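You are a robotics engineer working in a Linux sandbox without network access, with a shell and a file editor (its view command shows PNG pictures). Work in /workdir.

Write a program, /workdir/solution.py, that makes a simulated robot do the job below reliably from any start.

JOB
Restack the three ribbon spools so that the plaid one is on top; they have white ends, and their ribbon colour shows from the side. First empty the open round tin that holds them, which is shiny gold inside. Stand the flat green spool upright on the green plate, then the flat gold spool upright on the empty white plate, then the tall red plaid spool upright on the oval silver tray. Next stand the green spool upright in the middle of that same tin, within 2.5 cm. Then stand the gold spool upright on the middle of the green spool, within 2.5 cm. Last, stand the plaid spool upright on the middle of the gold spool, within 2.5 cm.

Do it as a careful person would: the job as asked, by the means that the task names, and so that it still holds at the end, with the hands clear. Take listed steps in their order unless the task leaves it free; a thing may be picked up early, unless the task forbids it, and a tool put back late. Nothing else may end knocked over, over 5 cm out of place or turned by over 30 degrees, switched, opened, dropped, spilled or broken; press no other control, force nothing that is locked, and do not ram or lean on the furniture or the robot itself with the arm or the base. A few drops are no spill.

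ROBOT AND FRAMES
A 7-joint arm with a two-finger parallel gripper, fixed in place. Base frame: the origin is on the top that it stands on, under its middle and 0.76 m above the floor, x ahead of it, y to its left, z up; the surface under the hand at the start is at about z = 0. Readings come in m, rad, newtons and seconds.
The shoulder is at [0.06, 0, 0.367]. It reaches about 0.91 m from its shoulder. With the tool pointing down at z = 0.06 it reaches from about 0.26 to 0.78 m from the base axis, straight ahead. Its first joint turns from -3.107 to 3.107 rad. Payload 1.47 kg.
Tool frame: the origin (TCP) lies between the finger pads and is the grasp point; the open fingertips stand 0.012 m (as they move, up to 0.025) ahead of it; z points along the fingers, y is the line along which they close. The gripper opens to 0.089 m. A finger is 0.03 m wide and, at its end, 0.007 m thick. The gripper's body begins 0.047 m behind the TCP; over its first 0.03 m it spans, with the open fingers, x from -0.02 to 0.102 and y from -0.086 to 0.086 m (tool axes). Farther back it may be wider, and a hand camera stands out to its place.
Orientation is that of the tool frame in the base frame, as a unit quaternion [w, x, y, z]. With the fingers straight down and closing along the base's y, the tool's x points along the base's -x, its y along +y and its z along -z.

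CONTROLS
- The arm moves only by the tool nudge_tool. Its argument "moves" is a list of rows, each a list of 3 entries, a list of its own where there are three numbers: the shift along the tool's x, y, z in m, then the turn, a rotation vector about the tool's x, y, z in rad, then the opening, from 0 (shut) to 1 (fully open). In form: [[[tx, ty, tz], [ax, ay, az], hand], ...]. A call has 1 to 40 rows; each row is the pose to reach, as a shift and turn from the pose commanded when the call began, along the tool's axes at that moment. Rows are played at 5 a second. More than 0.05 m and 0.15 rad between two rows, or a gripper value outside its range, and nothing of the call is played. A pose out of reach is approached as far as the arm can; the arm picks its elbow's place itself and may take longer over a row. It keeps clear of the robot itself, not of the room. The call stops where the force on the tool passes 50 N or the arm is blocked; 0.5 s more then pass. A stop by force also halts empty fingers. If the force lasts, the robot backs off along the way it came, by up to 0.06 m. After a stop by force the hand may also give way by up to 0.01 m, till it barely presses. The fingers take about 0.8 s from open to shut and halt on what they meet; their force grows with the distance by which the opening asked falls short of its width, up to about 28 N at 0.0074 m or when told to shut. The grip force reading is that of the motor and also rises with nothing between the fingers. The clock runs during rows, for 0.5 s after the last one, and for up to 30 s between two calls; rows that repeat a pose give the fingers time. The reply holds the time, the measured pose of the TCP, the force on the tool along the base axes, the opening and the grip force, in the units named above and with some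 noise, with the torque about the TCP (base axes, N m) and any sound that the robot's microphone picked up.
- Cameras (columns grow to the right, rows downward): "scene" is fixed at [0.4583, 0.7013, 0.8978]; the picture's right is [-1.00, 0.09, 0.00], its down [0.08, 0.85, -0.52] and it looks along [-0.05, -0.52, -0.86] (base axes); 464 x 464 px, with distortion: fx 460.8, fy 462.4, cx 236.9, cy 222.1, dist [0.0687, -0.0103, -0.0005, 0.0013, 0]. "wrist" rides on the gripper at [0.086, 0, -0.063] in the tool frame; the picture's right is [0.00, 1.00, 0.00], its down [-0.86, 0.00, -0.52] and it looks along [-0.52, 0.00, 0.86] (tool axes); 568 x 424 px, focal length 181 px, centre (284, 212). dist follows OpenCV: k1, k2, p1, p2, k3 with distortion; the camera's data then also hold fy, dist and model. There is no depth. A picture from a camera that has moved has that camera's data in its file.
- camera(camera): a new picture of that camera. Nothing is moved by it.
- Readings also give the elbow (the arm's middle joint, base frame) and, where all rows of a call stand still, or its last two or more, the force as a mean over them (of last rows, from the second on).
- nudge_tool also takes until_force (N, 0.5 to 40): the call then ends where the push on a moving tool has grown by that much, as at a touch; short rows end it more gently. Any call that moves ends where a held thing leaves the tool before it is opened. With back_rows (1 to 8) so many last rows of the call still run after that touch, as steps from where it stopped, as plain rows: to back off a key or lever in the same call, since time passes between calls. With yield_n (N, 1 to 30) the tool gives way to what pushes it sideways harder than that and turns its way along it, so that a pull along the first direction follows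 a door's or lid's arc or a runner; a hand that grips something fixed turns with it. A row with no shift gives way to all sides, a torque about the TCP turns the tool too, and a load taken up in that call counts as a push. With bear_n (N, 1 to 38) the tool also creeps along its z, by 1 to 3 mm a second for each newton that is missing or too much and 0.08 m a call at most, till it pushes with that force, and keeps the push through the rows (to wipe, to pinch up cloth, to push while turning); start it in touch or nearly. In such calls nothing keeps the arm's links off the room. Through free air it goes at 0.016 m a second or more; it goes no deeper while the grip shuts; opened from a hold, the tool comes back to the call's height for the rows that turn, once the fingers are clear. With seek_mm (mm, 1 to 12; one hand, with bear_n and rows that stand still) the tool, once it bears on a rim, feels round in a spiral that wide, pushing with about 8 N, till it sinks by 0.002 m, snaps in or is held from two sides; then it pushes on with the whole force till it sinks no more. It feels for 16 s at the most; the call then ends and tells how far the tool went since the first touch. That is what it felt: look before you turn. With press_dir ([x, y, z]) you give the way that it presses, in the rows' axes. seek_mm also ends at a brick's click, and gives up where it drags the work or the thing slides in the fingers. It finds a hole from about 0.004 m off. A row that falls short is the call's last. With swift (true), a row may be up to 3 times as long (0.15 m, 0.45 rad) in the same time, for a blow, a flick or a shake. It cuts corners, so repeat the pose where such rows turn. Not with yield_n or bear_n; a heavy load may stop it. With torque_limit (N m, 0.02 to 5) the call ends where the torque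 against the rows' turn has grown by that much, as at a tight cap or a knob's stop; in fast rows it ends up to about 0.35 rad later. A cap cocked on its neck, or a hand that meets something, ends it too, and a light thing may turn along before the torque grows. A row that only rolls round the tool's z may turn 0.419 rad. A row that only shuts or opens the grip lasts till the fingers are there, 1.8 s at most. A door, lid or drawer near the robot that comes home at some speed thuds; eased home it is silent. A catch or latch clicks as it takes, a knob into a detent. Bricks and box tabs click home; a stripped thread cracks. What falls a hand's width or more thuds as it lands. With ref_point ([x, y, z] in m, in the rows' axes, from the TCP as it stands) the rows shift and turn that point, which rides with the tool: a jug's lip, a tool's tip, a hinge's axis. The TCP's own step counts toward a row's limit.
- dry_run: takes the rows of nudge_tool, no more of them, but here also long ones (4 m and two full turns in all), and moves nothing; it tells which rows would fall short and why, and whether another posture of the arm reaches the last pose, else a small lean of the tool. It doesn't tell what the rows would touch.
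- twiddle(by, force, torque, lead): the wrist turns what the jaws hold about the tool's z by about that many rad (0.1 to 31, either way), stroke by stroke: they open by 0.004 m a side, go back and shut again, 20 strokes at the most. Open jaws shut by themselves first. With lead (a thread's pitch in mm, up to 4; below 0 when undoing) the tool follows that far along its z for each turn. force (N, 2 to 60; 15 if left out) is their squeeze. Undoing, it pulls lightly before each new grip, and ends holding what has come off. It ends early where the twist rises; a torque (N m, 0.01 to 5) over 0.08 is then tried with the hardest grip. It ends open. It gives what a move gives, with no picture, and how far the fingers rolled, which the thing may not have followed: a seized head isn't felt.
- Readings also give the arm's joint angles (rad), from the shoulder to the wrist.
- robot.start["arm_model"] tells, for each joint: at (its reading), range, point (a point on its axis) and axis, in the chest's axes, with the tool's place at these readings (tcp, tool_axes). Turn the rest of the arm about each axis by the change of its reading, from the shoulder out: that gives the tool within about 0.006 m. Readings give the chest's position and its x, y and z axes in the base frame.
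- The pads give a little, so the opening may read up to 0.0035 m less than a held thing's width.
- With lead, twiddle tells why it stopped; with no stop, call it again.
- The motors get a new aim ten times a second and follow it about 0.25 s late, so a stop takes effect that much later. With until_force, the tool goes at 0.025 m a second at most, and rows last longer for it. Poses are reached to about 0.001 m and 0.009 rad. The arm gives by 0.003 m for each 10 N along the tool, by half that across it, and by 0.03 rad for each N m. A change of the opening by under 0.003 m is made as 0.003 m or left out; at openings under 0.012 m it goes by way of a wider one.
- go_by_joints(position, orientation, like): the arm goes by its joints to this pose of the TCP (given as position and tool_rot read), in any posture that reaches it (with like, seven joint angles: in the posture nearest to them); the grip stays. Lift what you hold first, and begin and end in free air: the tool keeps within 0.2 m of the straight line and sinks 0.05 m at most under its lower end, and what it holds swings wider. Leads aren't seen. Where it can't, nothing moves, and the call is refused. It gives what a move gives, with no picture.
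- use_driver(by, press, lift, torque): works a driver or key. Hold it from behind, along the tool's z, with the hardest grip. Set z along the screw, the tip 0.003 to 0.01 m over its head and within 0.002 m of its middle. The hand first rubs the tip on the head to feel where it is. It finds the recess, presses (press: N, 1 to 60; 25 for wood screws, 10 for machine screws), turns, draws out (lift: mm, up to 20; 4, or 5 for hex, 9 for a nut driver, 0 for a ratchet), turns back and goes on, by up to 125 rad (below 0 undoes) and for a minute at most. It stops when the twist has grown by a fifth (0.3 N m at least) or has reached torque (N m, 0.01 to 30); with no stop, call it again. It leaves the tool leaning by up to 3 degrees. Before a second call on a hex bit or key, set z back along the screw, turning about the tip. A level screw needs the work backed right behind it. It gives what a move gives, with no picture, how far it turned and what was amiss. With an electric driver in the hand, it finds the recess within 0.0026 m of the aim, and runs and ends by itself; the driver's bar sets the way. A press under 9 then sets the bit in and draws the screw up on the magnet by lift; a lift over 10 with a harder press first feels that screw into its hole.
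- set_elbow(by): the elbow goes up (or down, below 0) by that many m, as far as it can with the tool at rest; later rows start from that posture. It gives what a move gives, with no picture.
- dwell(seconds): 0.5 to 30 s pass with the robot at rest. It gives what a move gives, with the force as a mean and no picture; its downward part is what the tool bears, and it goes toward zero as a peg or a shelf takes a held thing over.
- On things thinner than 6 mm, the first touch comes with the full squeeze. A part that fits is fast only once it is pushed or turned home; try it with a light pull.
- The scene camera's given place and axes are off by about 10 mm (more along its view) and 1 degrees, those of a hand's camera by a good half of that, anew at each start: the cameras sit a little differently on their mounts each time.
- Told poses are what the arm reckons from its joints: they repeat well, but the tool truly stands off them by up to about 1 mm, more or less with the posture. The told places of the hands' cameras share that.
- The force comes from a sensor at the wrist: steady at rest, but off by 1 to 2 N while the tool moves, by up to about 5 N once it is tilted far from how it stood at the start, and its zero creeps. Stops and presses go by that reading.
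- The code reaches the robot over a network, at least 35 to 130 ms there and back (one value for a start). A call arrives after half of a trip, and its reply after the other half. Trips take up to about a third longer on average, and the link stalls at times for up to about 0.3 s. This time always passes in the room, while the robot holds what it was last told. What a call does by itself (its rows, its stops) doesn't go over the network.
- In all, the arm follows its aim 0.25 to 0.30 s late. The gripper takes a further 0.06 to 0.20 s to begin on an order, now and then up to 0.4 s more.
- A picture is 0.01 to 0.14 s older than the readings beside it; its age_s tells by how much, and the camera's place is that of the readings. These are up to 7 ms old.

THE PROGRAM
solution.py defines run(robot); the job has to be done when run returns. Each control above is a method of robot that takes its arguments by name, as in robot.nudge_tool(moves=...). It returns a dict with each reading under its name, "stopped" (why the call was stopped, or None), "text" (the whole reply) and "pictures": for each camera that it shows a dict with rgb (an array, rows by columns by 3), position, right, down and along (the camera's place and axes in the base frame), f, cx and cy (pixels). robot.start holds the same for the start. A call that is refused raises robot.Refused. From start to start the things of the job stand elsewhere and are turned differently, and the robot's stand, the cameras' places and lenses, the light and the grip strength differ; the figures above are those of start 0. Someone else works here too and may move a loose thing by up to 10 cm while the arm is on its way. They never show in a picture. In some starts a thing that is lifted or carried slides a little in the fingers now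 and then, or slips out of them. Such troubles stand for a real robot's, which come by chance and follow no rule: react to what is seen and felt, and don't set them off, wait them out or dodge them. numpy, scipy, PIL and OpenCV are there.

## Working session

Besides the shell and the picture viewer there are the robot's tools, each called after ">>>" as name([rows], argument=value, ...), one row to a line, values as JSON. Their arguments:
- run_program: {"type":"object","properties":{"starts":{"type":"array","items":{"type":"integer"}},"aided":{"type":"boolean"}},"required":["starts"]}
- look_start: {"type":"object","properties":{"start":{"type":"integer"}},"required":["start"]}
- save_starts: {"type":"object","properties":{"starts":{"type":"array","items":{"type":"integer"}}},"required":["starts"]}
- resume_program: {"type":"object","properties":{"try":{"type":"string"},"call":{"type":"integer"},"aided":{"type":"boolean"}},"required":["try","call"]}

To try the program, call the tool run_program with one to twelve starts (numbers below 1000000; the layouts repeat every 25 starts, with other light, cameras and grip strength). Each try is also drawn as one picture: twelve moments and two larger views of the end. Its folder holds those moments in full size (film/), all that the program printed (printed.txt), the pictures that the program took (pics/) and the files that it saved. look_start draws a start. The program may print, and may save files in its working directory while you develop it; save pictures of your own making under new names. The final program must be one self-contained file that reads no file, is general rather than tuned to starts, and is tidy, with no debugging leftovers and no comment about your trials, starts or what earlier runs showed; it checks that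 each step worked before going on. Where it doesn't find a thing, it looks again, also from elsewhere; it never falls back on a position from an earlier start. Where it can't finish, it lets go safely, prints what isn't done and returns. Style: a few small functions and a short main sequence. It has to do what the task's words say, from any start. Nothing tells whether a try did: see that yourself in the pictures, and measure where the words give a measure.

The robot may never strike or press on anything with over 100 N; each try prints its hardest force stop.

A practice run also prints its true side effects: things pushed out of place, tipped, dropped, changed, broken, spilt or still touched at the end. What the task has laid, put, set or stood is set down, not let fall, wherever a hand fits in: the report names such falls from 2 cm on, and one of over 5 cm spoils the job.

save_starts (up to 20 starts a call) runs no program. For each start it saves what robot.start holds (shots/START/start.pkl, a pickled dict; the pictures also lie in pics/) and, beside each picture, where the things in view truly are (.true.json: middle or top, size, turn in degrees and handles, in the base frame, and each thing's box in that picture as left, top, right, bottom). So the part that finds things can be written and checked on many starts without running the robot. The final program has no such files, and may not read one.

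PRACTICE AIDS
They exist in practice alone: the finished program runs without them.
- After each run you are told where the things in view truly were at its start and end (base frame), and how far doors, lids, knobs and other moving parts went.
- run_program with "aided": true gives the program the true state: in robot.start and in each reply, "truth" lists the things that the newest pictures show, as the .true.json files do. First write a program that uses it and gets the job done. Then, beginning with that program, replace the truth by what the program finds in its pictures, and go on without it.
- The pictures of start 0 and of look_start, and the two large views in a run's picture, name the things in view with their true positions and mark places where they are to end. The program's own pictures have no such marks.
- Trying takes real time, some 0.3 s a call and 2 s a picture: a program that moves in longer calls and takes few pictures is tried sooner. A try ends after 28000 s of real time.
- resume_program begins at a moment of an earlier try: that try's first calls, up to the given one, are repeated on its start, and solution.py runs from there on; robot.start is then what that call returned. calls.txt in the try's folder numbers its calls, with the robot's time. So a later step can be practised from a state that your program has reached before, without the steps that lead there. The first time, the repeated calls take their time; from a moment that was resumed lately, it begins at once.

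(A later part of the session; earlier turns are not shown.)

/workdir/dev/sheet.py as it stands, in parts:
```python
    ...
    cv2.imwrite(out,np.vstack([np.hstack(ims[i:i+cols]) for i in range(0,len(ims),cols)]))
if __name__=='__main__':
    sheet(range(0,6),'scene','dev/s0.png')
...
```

View /workdir/dev/w0.png

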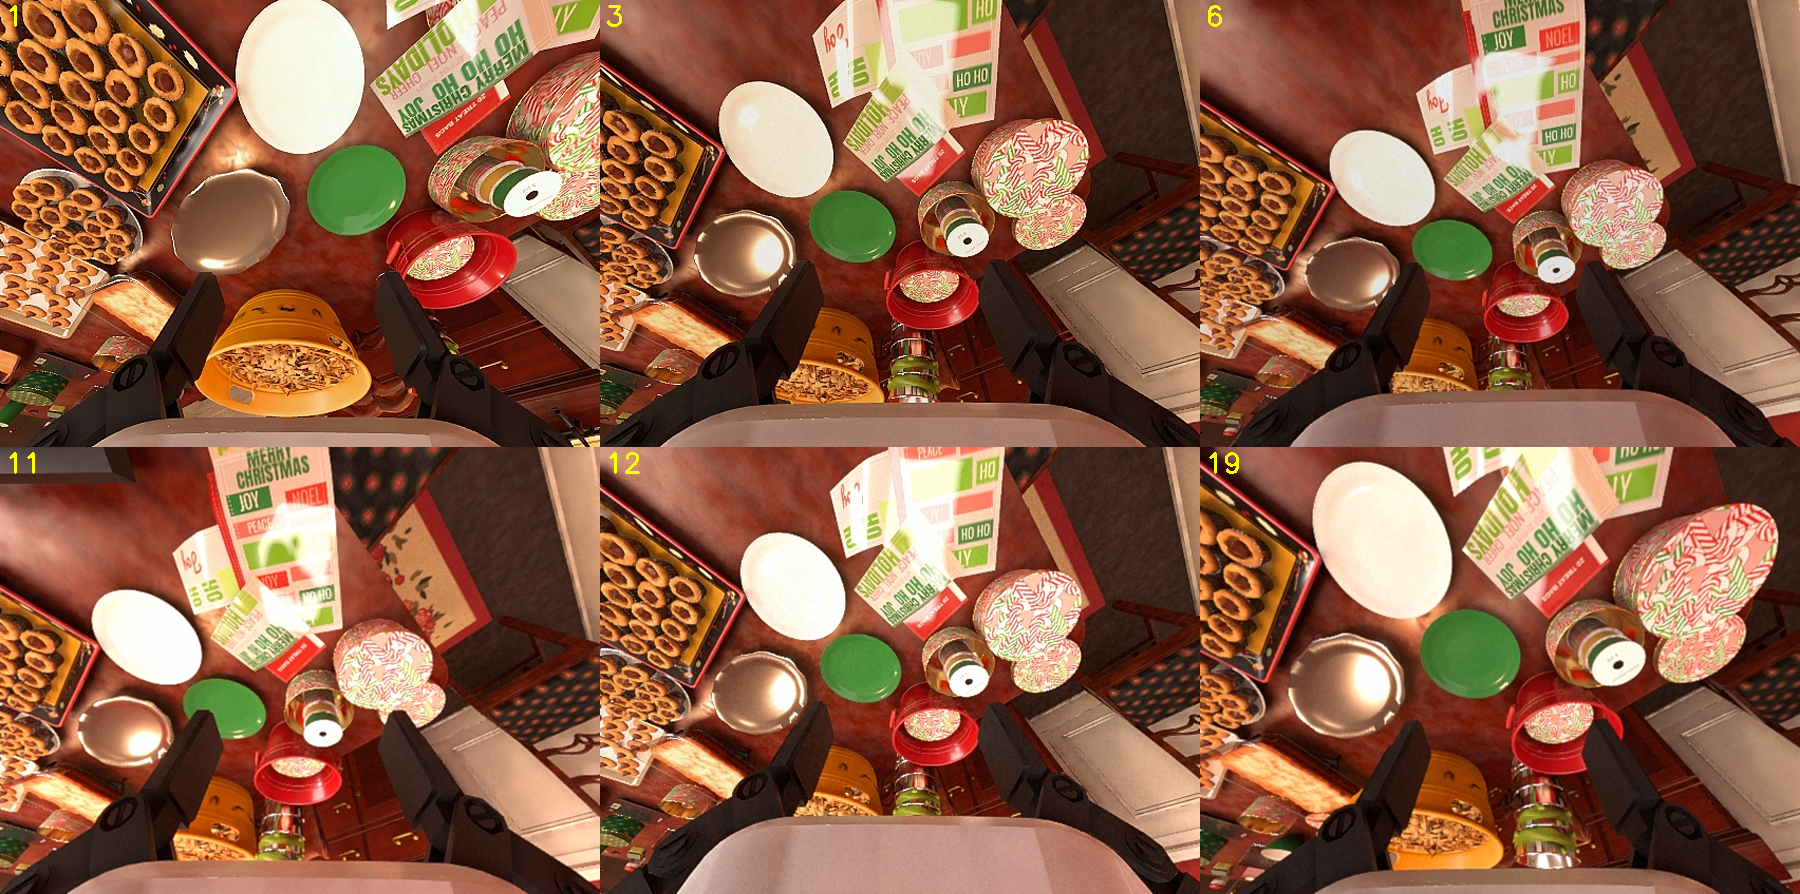

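>>> look_start(start=1)

```text
clock: 0.0
position: [0.441, 0.1409, 0.3266]
tool_rot: [0.0, -0.001, 1.0, 0.0]
ft_force: [0.0, 0.0, 0.0]
moment: [0.0, 0.0, 0.0]
finger_gap: 0.0888
finger_force: 0.1
joint angles: [1.67, -0.579, -1.133, 2.232, -0.555, 1.234, -2.33]
elbow: [0.1219, -0.1359, 0.624]
chest position: [0.0, 0.0002, 0.367]
chest axes: [[1.0, 0.0004, 0.0], [-0.0004, 1.0, 0.0], [0.0, 0.0, 1.0]]
pictures: runs/002_start1/pics/000_scene.png, runs/002_start1/pics/000_wrist.png
```

View /workdir/runs/002_start1/pics/000_scene.png

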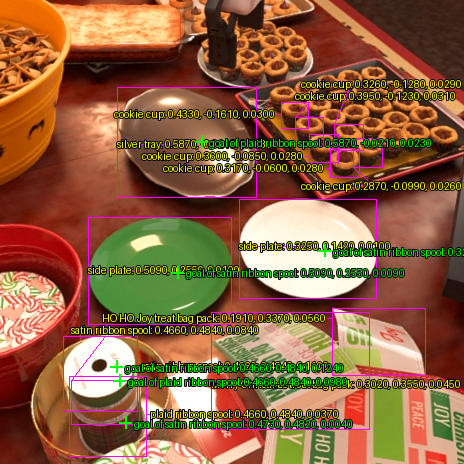

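```bash
cd /workdir; python3 - <<'E'
import json,pickle,numpy as np
from scipy.spatial.transform import Rotation as R
np.set_printoptions(precision=3,suppress=True,linewidth=200)
for s in range(20):
    d=pickle.load(open(f'/workdir/shots/{s}/start.pkl','rb'))
    w=d['pictures']['wrist']; q=d['tool_rot']; M=R.from_quat(q,scalar_first=True).as_matrix()
    print(s,M.T@(w['position']-d['position']),M.T@w['right'],M.T@w['along'],w['f'],w['cx'],w['cy'],w['rgb'].shape,np.array(d['joint angles']), d['chest position'])
E
```

```text
0 [ 0.087  0.001 -0.063] [0.001 1.    0.001] [-0.518 -0.     0.855] 181.0 284.0 212.0 (424, 568, 3) [ 1.216 -0.239  0.106  2.344  0.03   1.037 -1.836] [0.0002, -0.0, 0.367]
1 [ 0.087 -0.    -0.063] [-0.003  1.     0.001] [-0.517 -0.003  0.856] 181.0 284.0 212.0 (424, 568, 3) [ 1.67  -0.579 -1.133  2.232 -0.555  1.234 -2.33 ] [0.0, 0.0002, 0.367]
2 [ 0.086 -0.    -0.064] [0.001 1.    0.001] [-0.516 -0.     0.856] 181.0 284.0 212.0 (424, 568, 3) [ 0.574 -0.119  0.021  2.023  0.002  1.236 -2.548] [-0.0, 0.0, 0.3669]
3 [ 0.086 -0.001 -0.063] [-0.001  1.     0.002] [-0.516 -0.002  0.857] 181.0 284.0 212.0 (424, 568, 3) [ 0.581 -0.023  0.108  2.046  0.002  1.119 -2.454] [-0.0001, -0.0002, 0.3668]
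4 [ 0.086  0.    -0.064] [-0.001  1.    -0.   ] [-0.519 -0.     0.855] 181.0 284.0 212.0 (424, 568, 3) [ 1.698 -0.593 -1.491  2.002 -0.625  1.26  -2.697] [0.0001, -0.0001, 0.3669]
5 [ 0.086 -0.    -0.063] [-0.001  1.     0.001] [-0.516 -0.001  0.857] 181.0 284.0 212.0 (424, 568, 3) [ 1.225 -0.152  0.113  2.047  0.017  1.246 -1.81 ] [-0.0001, 0.0, 0.3669]
6 [ 0.087  0.001 -0.064] [ 0.001  1.    -0.001] [-0.516  0.001  0.857] 181.0 284.0 212.0 (424, 568, 3) [ 0.698 -0.176  0.112  2.229  0.023  1.087 -2.344] [0.0002, 0.0, 0.3672]
7 [ 0.086 -0.    -0.063] [-0.     1.     0.001] [-0.517 -0.001  0.856] 181.0 284.0 212.0 (424, 568, 3) [ 1.176 -0.44  -0.635  2.272 -0.271  1.243 -2.464] [-0.0001, -0.0, 0.3671]
8 [ 0.087 -0.    -0.063] [ 0.001  1.    -0.002] [-0.518  0.002  0.856] 181.0 284.0 212.0 (424, 568, 3) [ 1.236 -0.602 -0.677  2.292 -0.372  1.358 -2.409] [-0.0, -0.0, 0.3669]
9 [ 0.087 -0.    -0.063] [ 0.001  1.    -0.001] [-0.518  0.001  0.856] 181.0 284.0 212.0 (424, 568, 3) [ 1.745 -0.766 -1.33   1.895 -0.742  1.497 -2.571] [-0.0, 0.0001, 0.367]
10 [ 0.086 -0.    -0.063] [0.001 1.    0.   ] [-0.518  0.     0.856] 181.0 284.0 212.0 (424, 568, 3) [ 1.531  1.059 -1.939  2.225  0.953  1.522  2.363] [-0.0, -0.0001, 0.3669]
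11 [ 0.086 -0.    -0.063] [-0.     1.     0.001] [-0.516 -0.001  0.856] 181.0 284.0 212.0 (424, 568, 3) [ 0.948  0.014  0.106  2.072 -0.002  1.052 -2.086] [-0.0, -0.0, 0.3671]
12 [ 0.086  0.001 -0.063] [ 0.001  1.    -0.001] [-0.516  0.001  0.856] 181.0 284.0 212.0 (424, 568, 3) [ 0.581 -0.068  0.098  2.033  0.007  1.175 -2.466] [-0.0001, 0.0002, 0.367]
13 [ 0.086 -0.    -0.063] [-0.002  1.    -0.001] [-0.518  0.     0.856] 181.0 284.0 212.0 (424, 568, 3) [ 0.918 -0.405  0.12   2.426  0.052  1.121 -2.136] [0.0, 0.0001, 0.3669]
14 [ 0.085 -0.    -0.064] [-0.     1.     0.001] [-0.517 -0.001  0.856] 181.0 284.0 212.0 (424, 568, 3) [ 1.026 -0.354 -0.471  2.419 -0.183  1.047 -2.47 ] [0.0001, 0.0002, 0.3672]
15 [ 0.087  0.    -0.064] [ 0.  1. -0.] [-0.515  0.     0.857] 181.0 284.0 212.0 (424, 568, 3) [ 1.094 -0.525 -0.578  2.505 -0.311  1.108 -2.419] [0.0, -0.0001, 0.3671]
16 [ 0.086 -0.    -0.063] [-0.001  1.    -0.   ] [-0.518 -0.     0.855] 181.0 284.0 212.0 (424, 568, 3) [ 0.894 -0.363  0.126  2.421  0.051  1.082 -2.154] [-0.0, -0.0001, 0.3669]
17 [ 0.086 -0.001 -0.064] [ 0.     1.    -0.002] [-0.516  0.002  0.857] 181.0 284.0 212.0 (424, 568, 3) [-1.639  0.805  1.911  2.131 -0.761  1.405 -2.581] [0.0002, 0.0, 0.3668]
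18 [ 0.088 -0.    -0.062] [-0.002  1.     0.001] [-0.517 -0.002  0.856] 181.0 284.0 212.0 (424, 568, 3) [-1.63   0.784  1.855  2.239 -0.785  1.283 -2.536] [-0.0001, 0.0, 0.367]
19 [ 0.086 -0.    -0.063] [0.    1.    0.001] [-0.517 -0.001  0.856] 181.0 284.0 212.0 (424, 568, 3) [ 0.431  0.073  0.197  2.03  -0.017  1.04  -2.505] [-0.0, 0.0001, 0.367]
```

```bash
cd /workdir; cat > dev/util.py <<'E'
import pickle,cv2,numpy as np,json
from scipy.spatial.transform import Rotation as R
np.set_printoptions(precision=4,suppress=True,linewidth=200)
def load(s): return pickle.load(open(f'/workdir/shots/{s}/start.pkl','rb'))
def project(c,P):
    P=np.asarray(P,float)-np.asarray(c['position'])
    z=P@np.asarray(c['along']); x=P@np.asarray(c['right'])/z; y=P@np.asarray(c['down'])/z
    if c.get('dist') is not None:
        k1,k2,p1,p2,k3=c['dist']; r=x*x+y*y; g=1+k1*r+k2*r*r+k3*r**3
        x,y=x*g+2*p1*x*y+p2*(r+2*x*x), y*g+p1*(r+2*y*y)+2*p2*x*y
    return np.stack([c['cx']+c['f']*x,c['cy']+c.get('fy',c['f'])*y],-1)
E
cat > dev/hand.py <<'E'
from util import *
out=[]
for s,pl in((12,'xz'),(19,'xz'),(15,'yz'),(18,'yz')):
    d=load(s); c=d['pictures']['scene']; M=R.from_quat(d['tool_rot'],scalar_first=True).as_matrix()
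    a=np.linspace(-.13,.13,520); z=np.linspace(-.22,.04,520)
    A,Z=np.meshgrid(a,z); P=np.stack([A,0*A,Z] if pl=='xz' else [0*A,A,Z],-1)@M.T+d['position']
    uv=project(c,P).astype(np.float32)
    im=cv2.remap(c['rgb'][:,:,::-1].copy(),uv[...,0],uv[...,1],cv2.INTER_CUBIC)
    for k in range(-12,13,2):
        cv2.line(im,(260+20*k,0),(260+20*k,519),(0,255,0) if k==0 else (200,200,0),1); cv2.putText(im,str(k),(260+20*k,12),0,.4,(255,0,0))
    for k in range(-22,5,2):
        cv2.line(im,(0,440+20*k),(519,440+20*k),(0,255,0) if k==0 else (200,200,0),1); cv2.putText(im,str(k),(0,440+20*k),0,.4,(255,0,0))
    out.append(im)
cv2.imwrite('/workdir/dev/hand.png',np.vstack([np.hstack(out[:2]),np.hstack(out[2:])]))
E
cd dev; python3 hand.py
```

```text
(no output)
```

View /workdir/dev/hand.png

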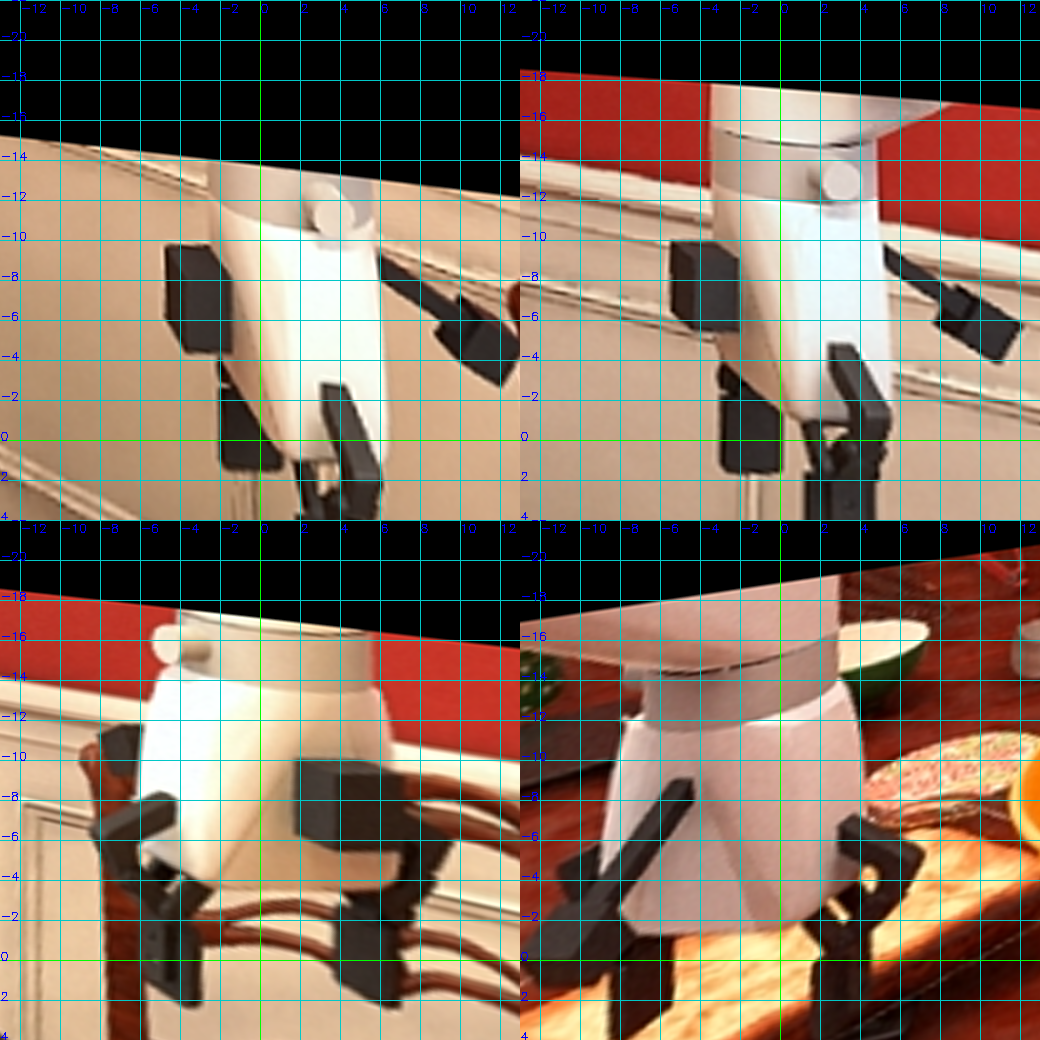

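```bash
cd /workdir; cat > solution.py <<'E'
import pickle
import numpy as np
from scipy.spatial.transform import Rotation as R
np.set_printoptions(precision=4, suppress=True, linewidth=200)
LOG = []

def down(yaw):
    return R.from_euler('z', yaw) * R.from_quat([0, 0, 1, 0], scalar_first=True)

class Arm:
    def __init__(s, robot):
        s.robot, s.now, s.hand = robot, robot.start, 1.0
        s.truth = {}
        s.note(robot.start, 'start')
    def note(s, r, tag):
        s.now = r
        LOG.append((tag, r))
        print(tag, r['clock'], np.array(r['position']), np.array(r['ft_force']), r['finger_gap'], r['finger_force'], r['stopped'], list(r.get('pictures', {})), np.array(r['joint angles']))
        return r
    def go(s, pos, yaw, step=0.04, tag='go', **kw):
        r0 = R.from_quat(s.now['tool_rot'], scalar_first=True)
        shift = r0.inv().apply(np.array(pos) - s.now['position'])
        turn = (r0.inv() * down(yaw)).as_rotvec()
        n = int(max(1, np.ceil(max(np.linalg.norm(shift) / step, np.linalg.norm(turn) / 0.12))))
        rows = [[(shift * k / n).tolist(), (turn * k / n).tolist(), s.hand] for k in range(1, n + 1)]
        return s.note(s.robot.nudge_tool(moves=rows, **kw), tag)
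    def grip(s, h, n=3):
        s.hand = h
        return s.note(s.robot.nudge_tool(moves=[[[0, 0, 0], [0, 0, 0], h]] * n), 'grip')
    def look(s, tag, cam='wrist'):
        r = s.robot.camera(camera=cam)
        LOG.append((tag, r))
        return r

def things(r, name):
    t = r['truth']
    if isinstance(t, dict): t = t.get('things', t)
    return [x for x in t if x['name'] == name]

def run(robot):
    try: main(robot)
    finally: pickle.dump(LOG, open('log.pkl', 'wb'))

def main(robot):
    a = Arm(robot)
    st = robot.start
    print(type(st['truth']), str(st['truth'])[:300])
    stack = np.array(things(st, 'satin ribbon spool')[0]['centre'][:2])
    plates = sorted({tuple(p['centre'][:2]) for p in things(st, 'side plate')})
    white, green = np.array(plates[0]), np.array(plates[1])
    tray = np.array(things(st, 'silver tray')[0]['centre'][:2])
    tin = stack + [0.007, -0.002]
    yaw_of = lambda p: np.arctan2(p[1], p[0]) - np.radians(25)
    p = np.array([0.42, 0.2, 0.38])
    r = robot.go_by_joints(position=p.tolist(), orientation=down(yaw_of(p)).as_quat(scalar_first=True).tolist(), like=[0.44, -0.1, 0, 2.0, 0, 1.2, -2.7])
    a.note(r, 'joints'); print(r['text'])
    r = a.look('survey'); print(r['text'], r.keys())
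    ytin = np.radians(15)
    def move(src, ztop, ys, dst, zbase, yd, h, depth):
        a.go([*src, 0.26], ys)
        a.go([*src, ztop + 0.08], ys); a.look('hover')
        a.go([*src, ztop + 0.03], ys)
        a.go([*src, ztop - depth], ys, step=0.01, until_force=5); 
        a.grip(0.0); a.look('held')
        a.go([*src, 0.26], ys)
        out = np.array([np.cos(yd), np.sin(yd)]) * 0.09
        a.go([*(dst + out), 0.26], yd); a.look('aim')
        a.go([*dst, 0.26], yd)
        a.go([*dst, max(0.15, zbase + h + 0.03) if dst is tin else zbase + h + 0.03], yd)
        r = a.go([*dst, zbase + h - depth - 0.01], yd, step=0.01, until_force=3); print(r['text'])
        a.look('placed', 'scene')
        a.grip((a.now['finger_gap'] + 0.009) / 0.089)
        a.go([*dst, zbase + h + 0.08], yd, step=0.02); a.grip(1.0); a.look('after')
        a.go([*dst, 0.26], yd)
    move(stack, 0.123, ytin, green, 0.009, yaw_of(green), 0.026, 0.002)
    move(stack, 0.097, ytin, white, 0.009, yaw_of(white), 0.026, 0.002)
    move(stack, 0.071, ytin, tray, 0.023, yaw_of(tray), 0.069, 0.015)
    tin = tin + [-0.004, 0.001]
    move(green, 0.035, yaw_of(green), tin, 0.002, ytin, 0.026, -0.006)
    move(white, 0.035, yaw_of(white), tin, 0.028, ytin, 0.026, 0.002)
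    move(tray, 0.092, yaw_of(tray), tin, 0.054, ytin, 0.069, 0.015)
E
```

```text
(no output)
```

>>> run_program(starts=[1], aided=true)

```text
start 1: the program ran to its end; ended at 158 s after 116 calls; force stops 0; side effects: spool broken; picture: runs/003_start1/film.png
truly, at the start (base frame, m): satin ribbon spool middle [0.466, 0.484, 0.11], turned -45.0 degrees; side plate middle [0.509, 0.255, 0.01], turned -45.0 degrees; satin ribbon spool middle [0.466, 0.484, 0.084], turned -45.0 degrees; side plate middle [0.325, 0.142, 0.01], turned -45.0 degrees; plaid ribbon spool middle [0.466, 0.484, 0.037], turned -45.0 degrees; silver tray middle [0.587, -0.021, 0.018], turned -45.0 degrees; open tin top [0.473, 0.482, 0.004], turned -5.0 degrees; pail handle middle [0.613, 0.335, 0.078], turned to -0.0 degrees (shut 0.0, open 160.0); Merry Christmas treat bag pack middle [0.302, 0.355, 0.045], its own corners [[0.198, 0.375, 0.07], [0.321, 0.256, 0.001], [0.401, 0.338, 0.001], [0.278, 0.458, 0.067]], 92% lying open; cookie cup middle [0.317, -0.06, 0.028], turned 107.0 degrees; cookie cup middle [0.36, -0.085, 0.028], turned 167.0 degrees; cookie cup middle [0.395, -0.123, 0.031], turned -36.0 degrees; cookie cup middle [0.287, -0.099, 0.026], turned -107.0 degrees; HO HO Joy treat bag pack middle [0.191, 0.337, 0.056], its own corners [[0.119, 0.42, 0.062], [0.172, 0.24, 0.017], [0.263, 0.258, 0.038], [0.21, 0.444, 0.061]], 100% lying open; cookie cup middle [0.326, -0.128, 0.029], turned -86.0 degrees; cookie cup middle [0.433, -0.161, 0.03], turned -163.0 degrees
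truly, at the end (base frame, m): satin ribbon spool middle [0.471, 0.484, 0.015], turned -45.0 degrees; side plate middle [0.509, 0.255, 0.01], turned -45.0 degrees; satin ribbon spool middle [0.471, 0.483, 0.041], turned -44.0 degrees; side plate middle [0.325, 0.142, 0.01], turned -45.0 degrees; plaid ribbon spool middle [0.469, 0.484, 0.089], turned -47.0 degrees; silver tray middle [0.587, -0.021, 0.018], turned -45.0 degrees; cookie tin middle [0.473, 0.482, 0.033], turned -5.0 degrees; tin lid middle [0.364, 0.595, 0.067], turned -35.0 degrees; tin lid middle [0.628, 0.435, 0.065], turned -45.0 degrees; pail handle middle [0.644, 0.535, 0.078], turned to -0.0 degrees (shut 0.0, open 160.0); red pail middle [0.628, 0.435, 0.064], turned -9.0 degrees; pail handle middle [0.613, 0.335, 0.078], turned to -0.0 degrees (shut 0.0, open 160.0); large cookie tin middle [0.364, 0.595, 0.036], turned -35.0 degrees; small plain treat bag pack middle [0.363, 0.427, 0.001], its own corners [[0.291, 0.445, 0.001], [0.386, 0.357, 0.001], [0.434, 0.408, 0.001], [0.339, 0.496, 0.001]], 100% lying open; Merry Christmas treat bag pack middle [0.302, 0.355, 0.045], its own corners [[0.198, 0.375, 0.07], [0.321, 0.256, 0.001], [0.401, 0.338, 0.001], [0.278, 0.458, 0.067]], 92% lying open; green-ribboned little pail middle [0.783, 0.393, 0.2], turned -22.0 degrees
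truly, parts that move: pail handle turns from 0 (shut) to 160 (open) degrees: -0 at the start, -0 to -0 on the way, -0 at the end; pail handle turns from 0 (shut) to 160 (open) degrees: -0 at the start, -0 to -0 on the way, -0 at the end; pail handle turns from 0 (shut) to 160 (open) degrees: -0 at the start, -0 to -0 on the way, -0 at the end
 0.1] 0.0888 0.0 None [] [ 0.429  0.709  0.642  1.361 -0.435  1.211 -2.297]
go 133.5 [ 0.5852 -0.0214  0.2606] [-0.4 -0.1  0.6] 0.0888 0.1 None [] [-0.401  0.271  0.391  1.92  -0.12   0.976 -2.623]
go 134.7 [ 0.5873 -0.0213  0.1721] [ 0.  -0.4  0.4] 0.0888 0.0 None [] [-0.372  0.422  0.353  1.99  -0.206  0.764 -2.566]
go 136.0 [ 0.587  -0.0201  0.1218] [0.2 0.2 0.2] 0.0888 0.0 None [] [-0.34   0.524  0.314  2.004 -0.271  0.651 -2.517]
go 138.4 [ 0.5869 -0.0213  0.0772] [-0.1 -0.1  0.4] 0.0888 0.1 None [] [-0.325  0.63   0.284  1.988 -0.312  0.569 -2.503]
grip 140.0 [ 0.5871 -0.0216  0.078 ] [-1.1 -0.1  3.1] 0.0656 25.2 None [] [-0.325  0.628  0.286  1.988 -0.312  0.569 -2.503]
go 141.8 [ 0.5859 -0.0209  0.2592] [ 0.1 -0.2  0. ] 0.0652 24.7 None [] [-0.421  0.274  0.412  1.925 -0.133  0.965 -2.615]
go 145.6 [0.5567 0.5059 0.2602] [-0.2  0.1 -0.3] 0.0652 24.5 None [] [ 0.693  1.203  0.524  0.391 -0.48   1.595 -2.515]
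go 147.8 [0.4707 0.4833 0.2609] [-0.1 -0.1  0.1] 0.0652 25.4 None [] [ 0.417  0.724  0.663  1.347 -0.452  1.222 -2.293]
go 149.2 [0.4681 0.4829 0.1517] [-0.2  0.1  0.1] 0.0652 24.9 None [] [ 0.433  0.852  0.602  1.457 -0.532  1.    -2.239]
go 151.8 [0.4689 0.484  0.1131] [-0.1  0.3  1. ] 0.0652 25.3 stopped in row 6: the force on the tool changed by as much as was asked; the commanded pose now lies on the row's line, as far along as the tool got [] [ 0.452  0.918  0.569  1.454 -0.564  0.935 -2.217]
clock: 151.8
position: [0.4689, 0.484, 0.1131]
tool_rot: [0.001, -0.127, 0.992, -0.001]
ft_force: [-0.1, 0.3, 1.0]
moment: [0.02, -0.04, 0.01]
finger_gap: 0.0652
finger_force: 25.3
joint angles: [0.452, 0.918, 0.569, 1.454, -0.564, 0.935, -2.217]
elbow: [0.2811, 0.1389, 0.5101]
joints allow a turn about the tool's z of: [5.934, -1.047]
chest position: [0.0, 0.0002, 0.367]
chest axes: [[1.0, 0.0, 0.0], [0.0, 1.0, 0.0], [0.0, 0.0, 1.0]]
stopped in row 6: the force on the tool changed by as much as was asked; the commanded pose now lies on the row's line, as far along as the tool got
grip 153.5 [0.469  0.484  0.1131] [-0.1  0.   0.5] 0.074 0.1 None [] [ 0.452  0.918  0.569  1.452 -0.564  0.937 -2.217]
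go 155.1 [0.4698 0.482  0.2027] [ 0.1 -0.2  0.4] 0.0744 0.1 None [] [ 0.41   0.78   0.639  1.428 -0.489  1.094 -2.271]
grip 156.7 [0.4694 0.4821 0.2028] [ 0.1 -0.1  0.4] 0.0888 0.1 None [] [ 0.41   0.78   0.639  1.428 -0.489  1.094 -2.271]
go 157.7 [0.4687 0.4834 0.2603] [-0.2  0.   0.4] 0.0888 0.0 None [] [ 0.412  0.721  0.668  1.356 -0.447  1.216 -2.295]
```

```bash
cd /workdir; ls runs/003_start1 runs/003_start1/pics | head -60; cut -c1-170 runs/003_start1/printed.txt | grep -v "^\(tool_rot\|moment\|elbow\|chest\|joint\|finger_\|position\|ft_force\|clock\)"; head -20 runs/003_start1/calls.txt | cut -c1-200
```

```text
runs/003_start1:
calls.txt
film
film.png
log.pkl
pics
printed.txt
solution.py

runs/003_start1/pics:
000_scene.json
000_scene.png
000_wrist.json
000_wrist.png
002_wrist.json
002_wrist.png
006_wrist.json
006_wrist.png
010_wrist.json
010_wrist.png
014_wrist.json
014_wrist.png
019_scene.json
019_scene.png
023_wrist.json
023_wrist.png
028_wrist.json
028_wrist.png
033_wrist.json
033_wrist.png
037_wrist.json
037_wrist.png
042_scene.json
042_scene.png
046_wrist.json
046_wrist.png
051_wrist.json
051_wrist.png
056_wrist.json
056_wrist.png
060_wrist.json
060_wrist.png
065_scene.json
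065_scene.png
069_wrist.json
069_wrist.png
074_wrist.json
074_wrist.png
079_wrist.json
079_wrist.png
083_wrist.json
083_wrist.png
088_scene.json
088_scene.png
092_wrist.json
092_wrist.png
097_wrist.json
097_wrist.png
102_wrist.json
102_wrist.png
start 0.0 [0.441  0.1409 0.3266] [0. 0. 0.] 0.0888 0.1 None ['scene', 'wrist'] [ 1.67  -0.579 -1.133  2.232 -0.555  1.234 -2.33 ]
<class 'list'> [{'name': 'satin ribbon spool', 'centre': [0.466, 0.484, 0.11], 'size': [0.072, 0.072, 0.026], 'yaw': -45.0, 'tilt': 0, 'foot_top_z': [0.097, 0.123]}, {'na
taken dict_keys(['stopped', 'text', 'taken', 'truth', 'pictures'])
go 4.4 [0.4651 0.4838 0.2594] [-0.3 -0.1  0.3] 0.0888 0.2 None [] [ 0.719  0.627  0.215  1.374 -0.134  1.162 -2.461]
go 5.4 [0.466  0.4839 0.2033] [0.1 0.  0. ] 0.0888 0.0 None [] [ 0.717  0.679  0.211  1.456 -0.159  1.019 -2.436]
go 6.5 [0.4666 0.4831 0.1528] [ 0.3 -0.5 -0.2] 0.0888 0.0 None [] [ 0.738  0.75   0.176  1.482 -0.15   0.922 -2.443]
go 8.4 [0.4655 0.4845 0.1214] [ 0.  -0.1  0.1] 0.0888 0.1 None [] [ 0.74   0.806  0.175  1.485 -0.164  0.864 -2.435]
grip 10.0 [0.4654 0.4846 0.1219] [-0.1 -0.6  2.5] 0.0692 25.3 None [] [ 0.738  0.805  0.176  1.489 -0.164  0.862 -2.435]
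go 12.2 [0.4663 0.4847 0.2587] [ 0.  -0.3 -0.3] 0.0692 23.9 None [] [ 0.714  0.632  0.223  1.367 -0.145  1.164 -2.447]
go 14.2 [0.5993 0.2577 0.2594] [0.5 0.1 0.1] 0.0692 24.3 None [] [ 0.367  0.489  0.098  1.58  -0.051  1.075 -2.697]
go 16.3 [0.51   0.2548 0.2607] [ 0.3 -0.1 -0.3] 0.0692 24.3 None [] [ 0.386  0.227  0.138  1.958 -0.038  0.96  -2.63 ]
go 18.1 [0.5088 0.2554 0.0654] [ 0.   0.  -0.2] 0.0692 24.4 None [] [ 0.435  0.609  0.079  2.044 -0.094  0.492 -2.583]
go 20.4 [0.5092 0.255  0.0312] [ 0.3 -0.2  0.4] 0.0692 24.6 stopped in row 5: the force on the tool changed by as much as was asked; the commanded pose now lies on the ro
stopped in row 5: the force on the tool changed by as much as was asked; the commanded pose now lies on the row's line, as far along as the tool got
grip 22.0 [0.5092 0.255  0.0312] [ 0.3 -0.4  0.1] 0.078 0.0 None [] [ 0.433  0.7    0.077  2.018 -0.115  0.428 -2.576]
go 23.6 [0.5082 0.2548 0.115 ] [ 0.3 -0.4  0. ] 0.078 0.2 None [] [ 0.394  0.489  0.124  2.061 -0.101  0.595 -2.587]
grip 25.0 [0.5085 0.2549 0.1148] [ 0.2 -0.1  0.1] 0.0888 0.1 None [] [ 0.398  0.49   0.12   2.058 -0.105  0.599 -2.58 ]
go 26.5 [0.5095 0.2558 0.2603] [-0.1  0.1  0.7] 0.0888 0.1 None [] [ 0.353  0.227  0.176  1.962 -0.051  0.955 -2.618]
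go 28.5 [0.4664 0.4843 0.2595] [ 0.1  0.1 -0.2] 0.0888 0.0 None [] [ 0.686  0.641  0.262  1.358 -0.164  1.175 -2.431]
go 29.8 [0.4671 0.4839 0.1772] [0.2 0.  0. ] 0.0888 0.1 None [] [ 0.7    0.716  0.225  1.477 -0.176  0.96  -2.436]
go 31.7 [0.4654 0.4833 0.1274] [ 0.1 -0.2  0.1] 0.0888 0.1 None [] [ 0.707  0.796  0.216  1.491 -0.201  0.874 -2.412]
go 33.6 [0.4658 0.4844 0.0947] [ 0.2 -0.1  0.2] 0.0888 0.0 None [] [ 0.712  0.86   0.209  1.482 -0.218  0.82  -2.402]
grip 35.2 [0.4658 0.4845 0.0952] [ 0.3 -0.4  0.7] 0.07 26.4 None [] [ 0.71   0.86   0.211  1.482 -0.218  0.82  -2.403]
go 37.0 [0.4667 0.4844 0.2602] [ 0.2  0.1 -0.1] 0.07 26.2 None [] [ 0.702  0.635  0.241  1.36  -0.157  1.173 -2.443]
go 39.5 [0.4159 0.1398 0.258 ] [ 0.2 -0.1 -0.2] 0.07 25.8 None [] [ 0.3   -0.202  0.072  2.468  0.023  0.873 -2.763]
go 40.7 [0.3248 0.142  0.26  ] [0.3 0.  0. ] 0.07 26.3 None [] [ 0.372 -0.511  0.12   2.714  0.073  0.937 -2.69 ]
go 42.5 [0.3244 0.1427 0.065 ] [0.1 0.2 0. ] 0.07 26.8 None [] [ 0.387  0.202  0.073  2.831 -0.131  0.112 -2.525]
go 44.8 [0.3255 0.1415 0.0302] [-0.3  0.   1.1] 0.07 25.7 stopped in row 5: the force on the tool changed by as much as was asked; the commanded pose now lies on the row'
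stopped in row 5: the force on the tool changed by as much as was asked; the commanded pose now lies on the row's line, as far along as the tool got
grip 46.5 [0.3256 0.1415 0.0302] [ 0.  -0.2  0. ] 0.0788 0.0 None [] [ 0.454  0.374 -0.01   2.791 -0.183 -0.024 -2.487]
go 48.1 [0.3249 0.1435 0.1151] [ 0.3 -0.3  0.1] 0.0788 0.1 None [] [ 0.288 -0.033  0.213  2.848  0.024  0.328 -2.644]
grip 49.5 [0.3251 0.1423 0.1149] [-0.2 -0.3  0.1] 0.0888 0.1 None [] [ 0.288 -0.033  0.211  2.848  0.024  0.328 -2.648]
go 51.0 [0.3247 0.1419 0.2601] [0.3 0.2 0. ] 0.0888 0.1 None [] [ 0.332 -0.517  0.157  2.717  0.098  0.935 -2.7  ]
go 53.6 [0.4652 0.4846 0.2592] [0.  0.5 0.7] 0.0888 0.0 None [] [ 0.621  0.646  0.358  1.368 -0.232  1.173 -2.402]
go 55.0 [0.4659 0.4843 0.1513] [0. 0. 0.] 0.0888 0.1 None [] [ 0.618  0.777  0.337  1.48  -0.288  0.932 -2.37 ]
go 56.2 [0.466  0.4845 0.1014] [-0.1 -0.2  0.1] 0.0888 0.1 None [] [ 0.634  0.866  0.314  1.478 -0.325  0.846 -2.346]
go 58.6 [0.4659 0.4836 0.0558] [ 0.  -0.3 -0.1] 0.0888 0.1 None [] [ 0.642  0.96   0.3    1.45  -0.346  0.791 -2.339]
grip 60.2 [0.4663 0.4839 0.0576] [ 0.4 -0.8  2.9] 0.0696 26.4 None [] [ 0.641  0.956  0.3    1.45  -0.346  0.791 -2.339]
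go 62.3 [0.4654 0.483  0.2588] [ 0.2  0.  -0.6] 0.0668 23.8 None [] [ 0.602  0.639  0.379  1.389 -0.243  1.157 -2.389]
go 65.9 [ 0.6683 -0.0598  0.2597] [ 0.2  0.3 -0.5] 0.0668 23.3 None [] [-0.11   0.538  0.014  1.501 -0.005  1.105 -2.77 ]
go 67.1 [ 0.5872 -0.0224  0.2599] [ 0.2  0.1 -0.3] 0.0668 23.9 None [] [-0.077  0.257  0.037  1.918 -0.014  0.965 -2.705]
go 68.5 [ 0.5868 -0.0207  0.1216] [ 0.2 -0.1  0. ] 0.0664 23.2 None [] [-0.08   0.499  0.044  2.011 -0.038  0.63  -2.676]
go 71.3 [ 0.5864 -0.0208  0.0758] [0.1 0.2 0.8] 0.0668 23.9 stopped in row 6: the force on the tool changed by as much as was asked; the commanded pose now lies on the ro
stopped in row 6: the force on the tool changed by as much as was asked; the commanded pose now lies on the row's line, as far along as the tool got
grip 73.0 [ 0.5865 -0.0209  0.0758] [ 0.3 -0.1 -0.1] 0.0756 0.0 None [] [-0.094  0.607  0.052  2.    -0.047  0.538 -2.676]
go 74.6 [ 0.5881 -0.0209  0.1727] [ 0.3 -0.2  0.3] 0.0756 0.0 None [] [-0.108  0.398  0.075  1.995 -0.052  0.749 -2.674]
grip 76.2 [ 0.588  -0.0207  0.1723] [ 0.1 -0.1  0. ] 0.0884 0.1 None [] [-0.108  0.398  0.075  1.993 -0.052  0.75  -2.674]
go 77.5 [ 0.587  -0.0209  0.259 ] [ 0.4 -0.3 -0.1] 0.0884 0.1 None [] [-0.127  0.262  0.094  1.911 -0.028  0.974 -2.695]
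go 79.7 [0.5105 0.2555 0.2614] [0.3 0.1 0.2] 0.0884 0.1 None [] [ 0.18   0.239  0.361  1.955 -0.106  0.962 -2.573]
go 81.1 [0.5082 0.2553 0.1139] [-0.3 -0.6  0.3] 0.0884 0.1 None [] [ 0.257  0.506  0.265  2.054 -0.229  0.607 -2.487]
go 82.2 [0.5097 0.2552 0.0649] [ 0.2 -0.4  0.2] 0.0884 0.0 None [] [ 0.269  0.63   0.239  2.03  -0.271  0.515 -2.473]
go 83.7 [0.5084 0.2548 0.041 ] [ 0.2 -0.1  0.2] 0.0884 0.0 None [] [ 0.295  0.684  0.208  2.025 -0.304  0.456 -2.438]
grip 85.3 [0.5083 0.255  0.0419] [ 0.1 -0.4  0.8] 0.0684 26.1 None [] [ 0.293  0.682  0.209  2.026 -0.304  0.457 -2.438]
go 87.4 [0.5093 0.2554 0.2605] [ 0.3 -0.4  0.1] 0.068 25.3 None [] [ 0.194  0.237  0.346  1.958 -0.096  0.963 -2.585]
go 89.5 [0.5566 0.5055 0.259 ] [ 0.4 -0.3  0.5] 0.068 25.4 None [] [ 0.703  1.129  0.351  0.515 -0.323  1.524 -2.529]
go 90.9 [0.4695 0.4833 0.26  ] [ 0.3  0.  -0.1] 0.068 25.7 None [] [ 0.56   0.667  0.438  1.356 -0.281  1.185 -2.377]
go 92.1 [0.4683 0.4837 0.1507] [ 0.2 -0.1  0.4] 0.068 25.6 None [] [ 0.571  0.796  0.401  1.466 -0.351  0.948 -2.334]
go 97.5 [0.4688 0.4826 0.0379] [ 0.  -0.3  0.9] 0.068 25.2 stopped in row 13: the force on the tool changed by as much as was asked; the commanded pose now lies on the ro
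stopped in row 13: the force on the tool changed by as much as was asked; the commanded pose now lies on the row's line, as far along as the tool got
grip 99.0 [0.4688 0.4827 0.0379] [ 0.1 -0.2  0.2] 0.0768 0.1 None [] [ 0.602  1.011  0.346  1.435 -0.424  0.771 -2.295]
go 100.5 [0.469  0.4835 0.1082] [0.3 0.  0.2] 0.0768 0.1 None [] [ 0.569  0.874  0.396  1.466 -0.394  0.881 -2.32 ]
grip 102.2 [0.469  0.4836 0.1081] [0.1 0.  0.1] 0.0888 0.0 None [] [ 0.569  0.874  0.396  1.466 -0.394  0.881 -2.32 ]
go 103.8 [0.4689 0.4824 0.2608] [-0.2 -0.2  0.3] 0.0888 0.0 None [] [ 0.531  0.667  0.478  1.367 -0.311  1.182 -2.363]
go 106.5 [0.3243 0.1426 0.2608] [-0.1  0.   0.5] 0.0888 0.0 None [] [ 0.188 -0.532  0.304  2.712  0.183  0.951 -2.77 ]
go 107.9 [0.3246 0.1417 0.1154] [-0.4  0.2 -0.1] 0.0888 0.1 None [] [ 0.134 -0.038  0.368  2.848  0.035  0.335 -2.646]
go 109.0 [0.3266 0.1424 0.0651] [-0.1 -0.2  0.7] 0.0888 0.1 None [] [ 0.19   0.213  0.209  2.819 -0.347  0.119 -2.384]
go 110.8 [0.3243 0.1419 0.0325] [ 0.1 -0.1  0.5] 0.0888 0.0 None [] [ 0.377  0.365  0.     2.782 -0.457 -0.009 -2.279]
grip 112.4 [0.3242 0.1416 0.0336] [-0.5 -0.4  3.6] 0.0696 27.6 None [] [ 0.396  0.36  -0.014  2.784 -0.459 -0.003 -2.272]
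go 114.3 [0.3249 0.1413 0.2592] [ 0.  -0.1  0.1] 0.0696 28.0 None [] [ 0.14  -0.538  0.346  2.716  0.215  0.948 -2.8  ]
go 117.4 [0.556  0.5073 0.2601] [ 0.3 -0.3  0.5] 0.0696 27.7 None [] [ 0.709  1.185  0.428  0.412 -0.391  1.578 -2.527]
go 118.8 [0.4697 0.4818 0.2604] [ 0.4 -0.1  0.2] 0.0696 27.3 None [] [ 0.426  0.71   0.641  1.36  -0.424  1.21  -2.306]
go 120.0 [0.4679 0.4836 0.1502] [-0.2  0.   0.6] 0.0696 26.7 None [] [ 0.447  0.846  0.578  1.457 -0.506  0.99  -2.255]
go 124.5 [0.4689 0.4824 0.0598] [ 0.  -0.1  0. ] 0.0696 27.3 stopped in row 10: the force on the tool changed by as much as was asked; the commanded pose now lies on the 
stopped in row 10: the force on the tool changed by as much as was asked; the commanded pose now lies on the row's line, as far along as the tool got
grip 126.0 [0.469  0.4824 0.0597] [ 0.  -0.1  0.2] 0.0784 0.1 None [] [ 0.492  1.011  0.506  1.431 -0.579  0.857 -2.22 ]
go 127.5 [0.4684 0.4829 0.1342] [0.5 0.1 0.1] 0.0784 0.1 None [] [ 0.449  0.871  0.569  1.466 -0.524  0.956 -2.244]
grip 128.9 [0.4688 0.483  0.1344] [0.2 0.  0.2] 0.0888 0.0 None [] [ 0.449  0.871  0.569  1.464 -0.524  0.958 -2.246]
go 130.3 [0.4686 0.4831 0.2606] [-0.1 -0.1  0.1] 0.0888 0.0 None [] [ 0.429  0.709  0.642  1.361 -0.435  1.211 -2.297]
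go 133.5 [ 0.5852 -0.0214  0.2606] [-0.4 -0.1  0.6] 0.0888 0.1 None [] [-0.401  0.271  0.391  1.92  -0.12   0.976 -2.623]
go 134.7 [ 0.5873 -0.0213  0.1721] [ 0.  -0.4  0.4] 0.0888 0.0 None [] [-0.372  0.422  0.353  1.99  -0.206  0.764 -2.566]
go 136.0 [ 0.587  -0.0201  0.1218] [0.2 0.2 0.2] 0.0888 0.0 None [] [-0.34   0.524  0.314  2.004 -0.271  0.651 -2.517]
go 138.4 [ 0.5869 -0.0213  0.0772] [-0.1 -0.1  0.4] 0.0888 0.1 None [] [-0.325  0.63   0.284  1.988 -0.312  0.569 -2.503]
grip 140.0 [ 0.5871 -0.0216  0.078 ] [-1.1 -0.1  3.1] 0.0656 25.2 None [] [-0.325  0.628  0.286  1.988 -0.312  0.569 -2.503]
go 141.8 [ 0.5859 -0.0209  0.2592] [ 0.1 -0.2  0. ] 0.0652 24.7 None [] [-0.421  0.274  0.412  1.925 -0.133  0.965 -2.615]
go 145.6 [0.5567 0.5059 0.2602] [-0.2  0.1 -0.3] 0.0652 24.5 None [] [ 0.693  1.203  0.524  0.391 -0.48   1.595 -2.515]
go 147.8 [0.4707 0.4833 0.2609] [-0.1 -0.1  0.1] 0.0652 25.4 None [] [ 0.417  0.724  0.663  1.347 -0.452  1.222 -2.293]
go 149.2 [0.4681 0.4829 0.1517] [-0.2  0.1  0.1] 0.0652 24.9 None [] [ 0.433  0.852  0.602  1.457 -0.532  1.    -2.239]
go 151.8 [0.4689 0.484  0.1131] [-0.1  0.3  1. ] 0.0652 25.3 stopped in row 6: the force on the tool changed by as much as was asked; the commanded pose now lies on the r
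stopped in row 6: the force on the tool changed by as much as was asked; the commanded pose now lies on the row's line, as far along as the tool got
grip 153.5 [0.469  0.484  0.1131] [-0.1  0.   0.5] 0.074 0.1 None [] [ 0.452  0.918  0.569  1.452 -0.564  0.937 -2.217]
go 155.1 [0.4698 0.482  0.2027] [ 0.1 -0.2  0.4] 0.0744 0.1 None [] [ 0.41   0.78   0.639  1.428 -0.489  1.094 -2.271]
grip 156.7 [0.4694 0.4821 0.2028] [ 0.1 -0.1  0.4] 0.0888 0.1 None [] [ 0.41   0.78   0.639  1.428 -0.489  1.094 -2.271]
go 157.7 [0.4687 0.4834 0.2603] [-0.2  0.   0.4] 0.0888 0.0 None [] [ 0.412  0.721  0.668  1.356 -0.447  1.216 -2.295]
1 2.1 s go_by_joints
2 2.2 s camera
3 4.4 s nudge_tool
4 5.4 s nudge_tool
5 5.5 s camera
6 6.5 s nudge_tool
7 8.4 s nudge_tool
8 10.0 s nudge_tool
9 10.0 s camera
10 12.2 s nudge_tool
11 14.2 s nudge_tool
12 14.3 s camera
13 16.3 s nudge_tool
14 18.1 s nudge_tool
15 20.4 s nudge_tool
16 20.6 s camera
17 22.0 s nudge_tool
18 23.6 s nudge_tool
19 25.0 s nudge_tool
20 25.1 s camera
```

View /workdir/runs/003_start1/film.png

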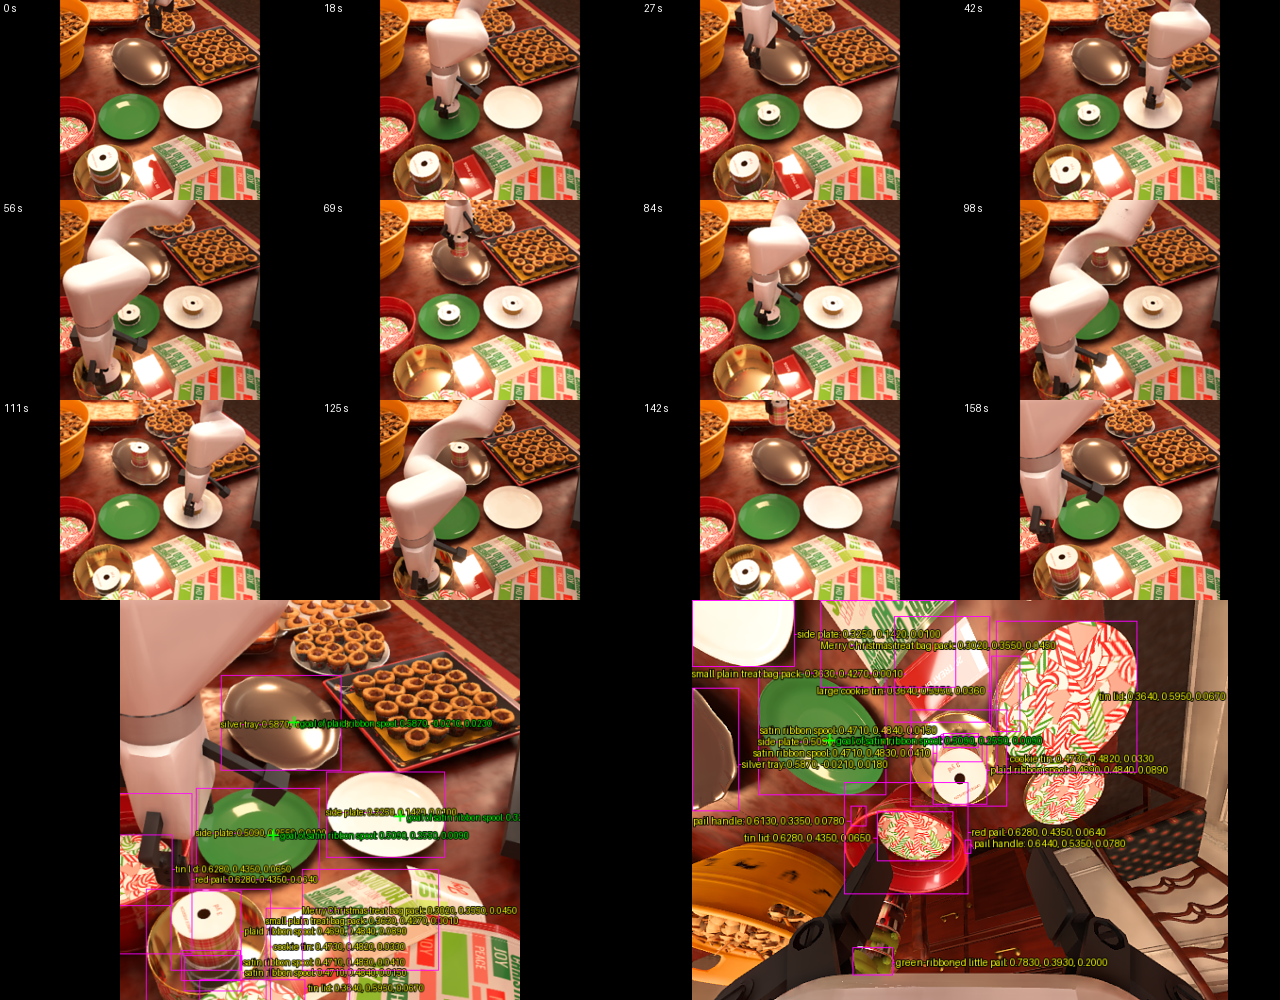

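```bash
cd /workdir; cat > dev/logsheet.py <<'E'
import sys,pickle,cv2,numpy as np
def tile(ims,cols,out):
    h=max(i.shape[0] for i in ims); w=max(i.shape[1] for i in ims)
    ims=[cv2.copyMakeBorder(i,0,h-i.shape[0],0,w-i.shape[1],0) for i in ims]
    while len(ims)%cols: ims.append(ims[0]*0)
    cv2.imwrite(out,np.vstack([np.hstack(ims[i:i+cols]) for i in range(0,len(ims),cols)]))
if __name__=='__main__':
    L=pickle.load(open(sys.argv[1]+'/log.pkl','rb')); tags=sys.argv[2].split(',')
    ims=[]
    for t,r in L:
        if t in tags:
            for c,p in r.get('pictures',{}).items():
                im=p['rgb'][:,:,::-1].copy(); cv2.putText(im,t,(5,20),0,.7,(0,255,255),2); ims.append(im)
    tile(ims,3,'/workdir/dev/v.png')
E
python3 dev/logsheet.py runs/003_start1 hover,held
```

```text
(no output)
```

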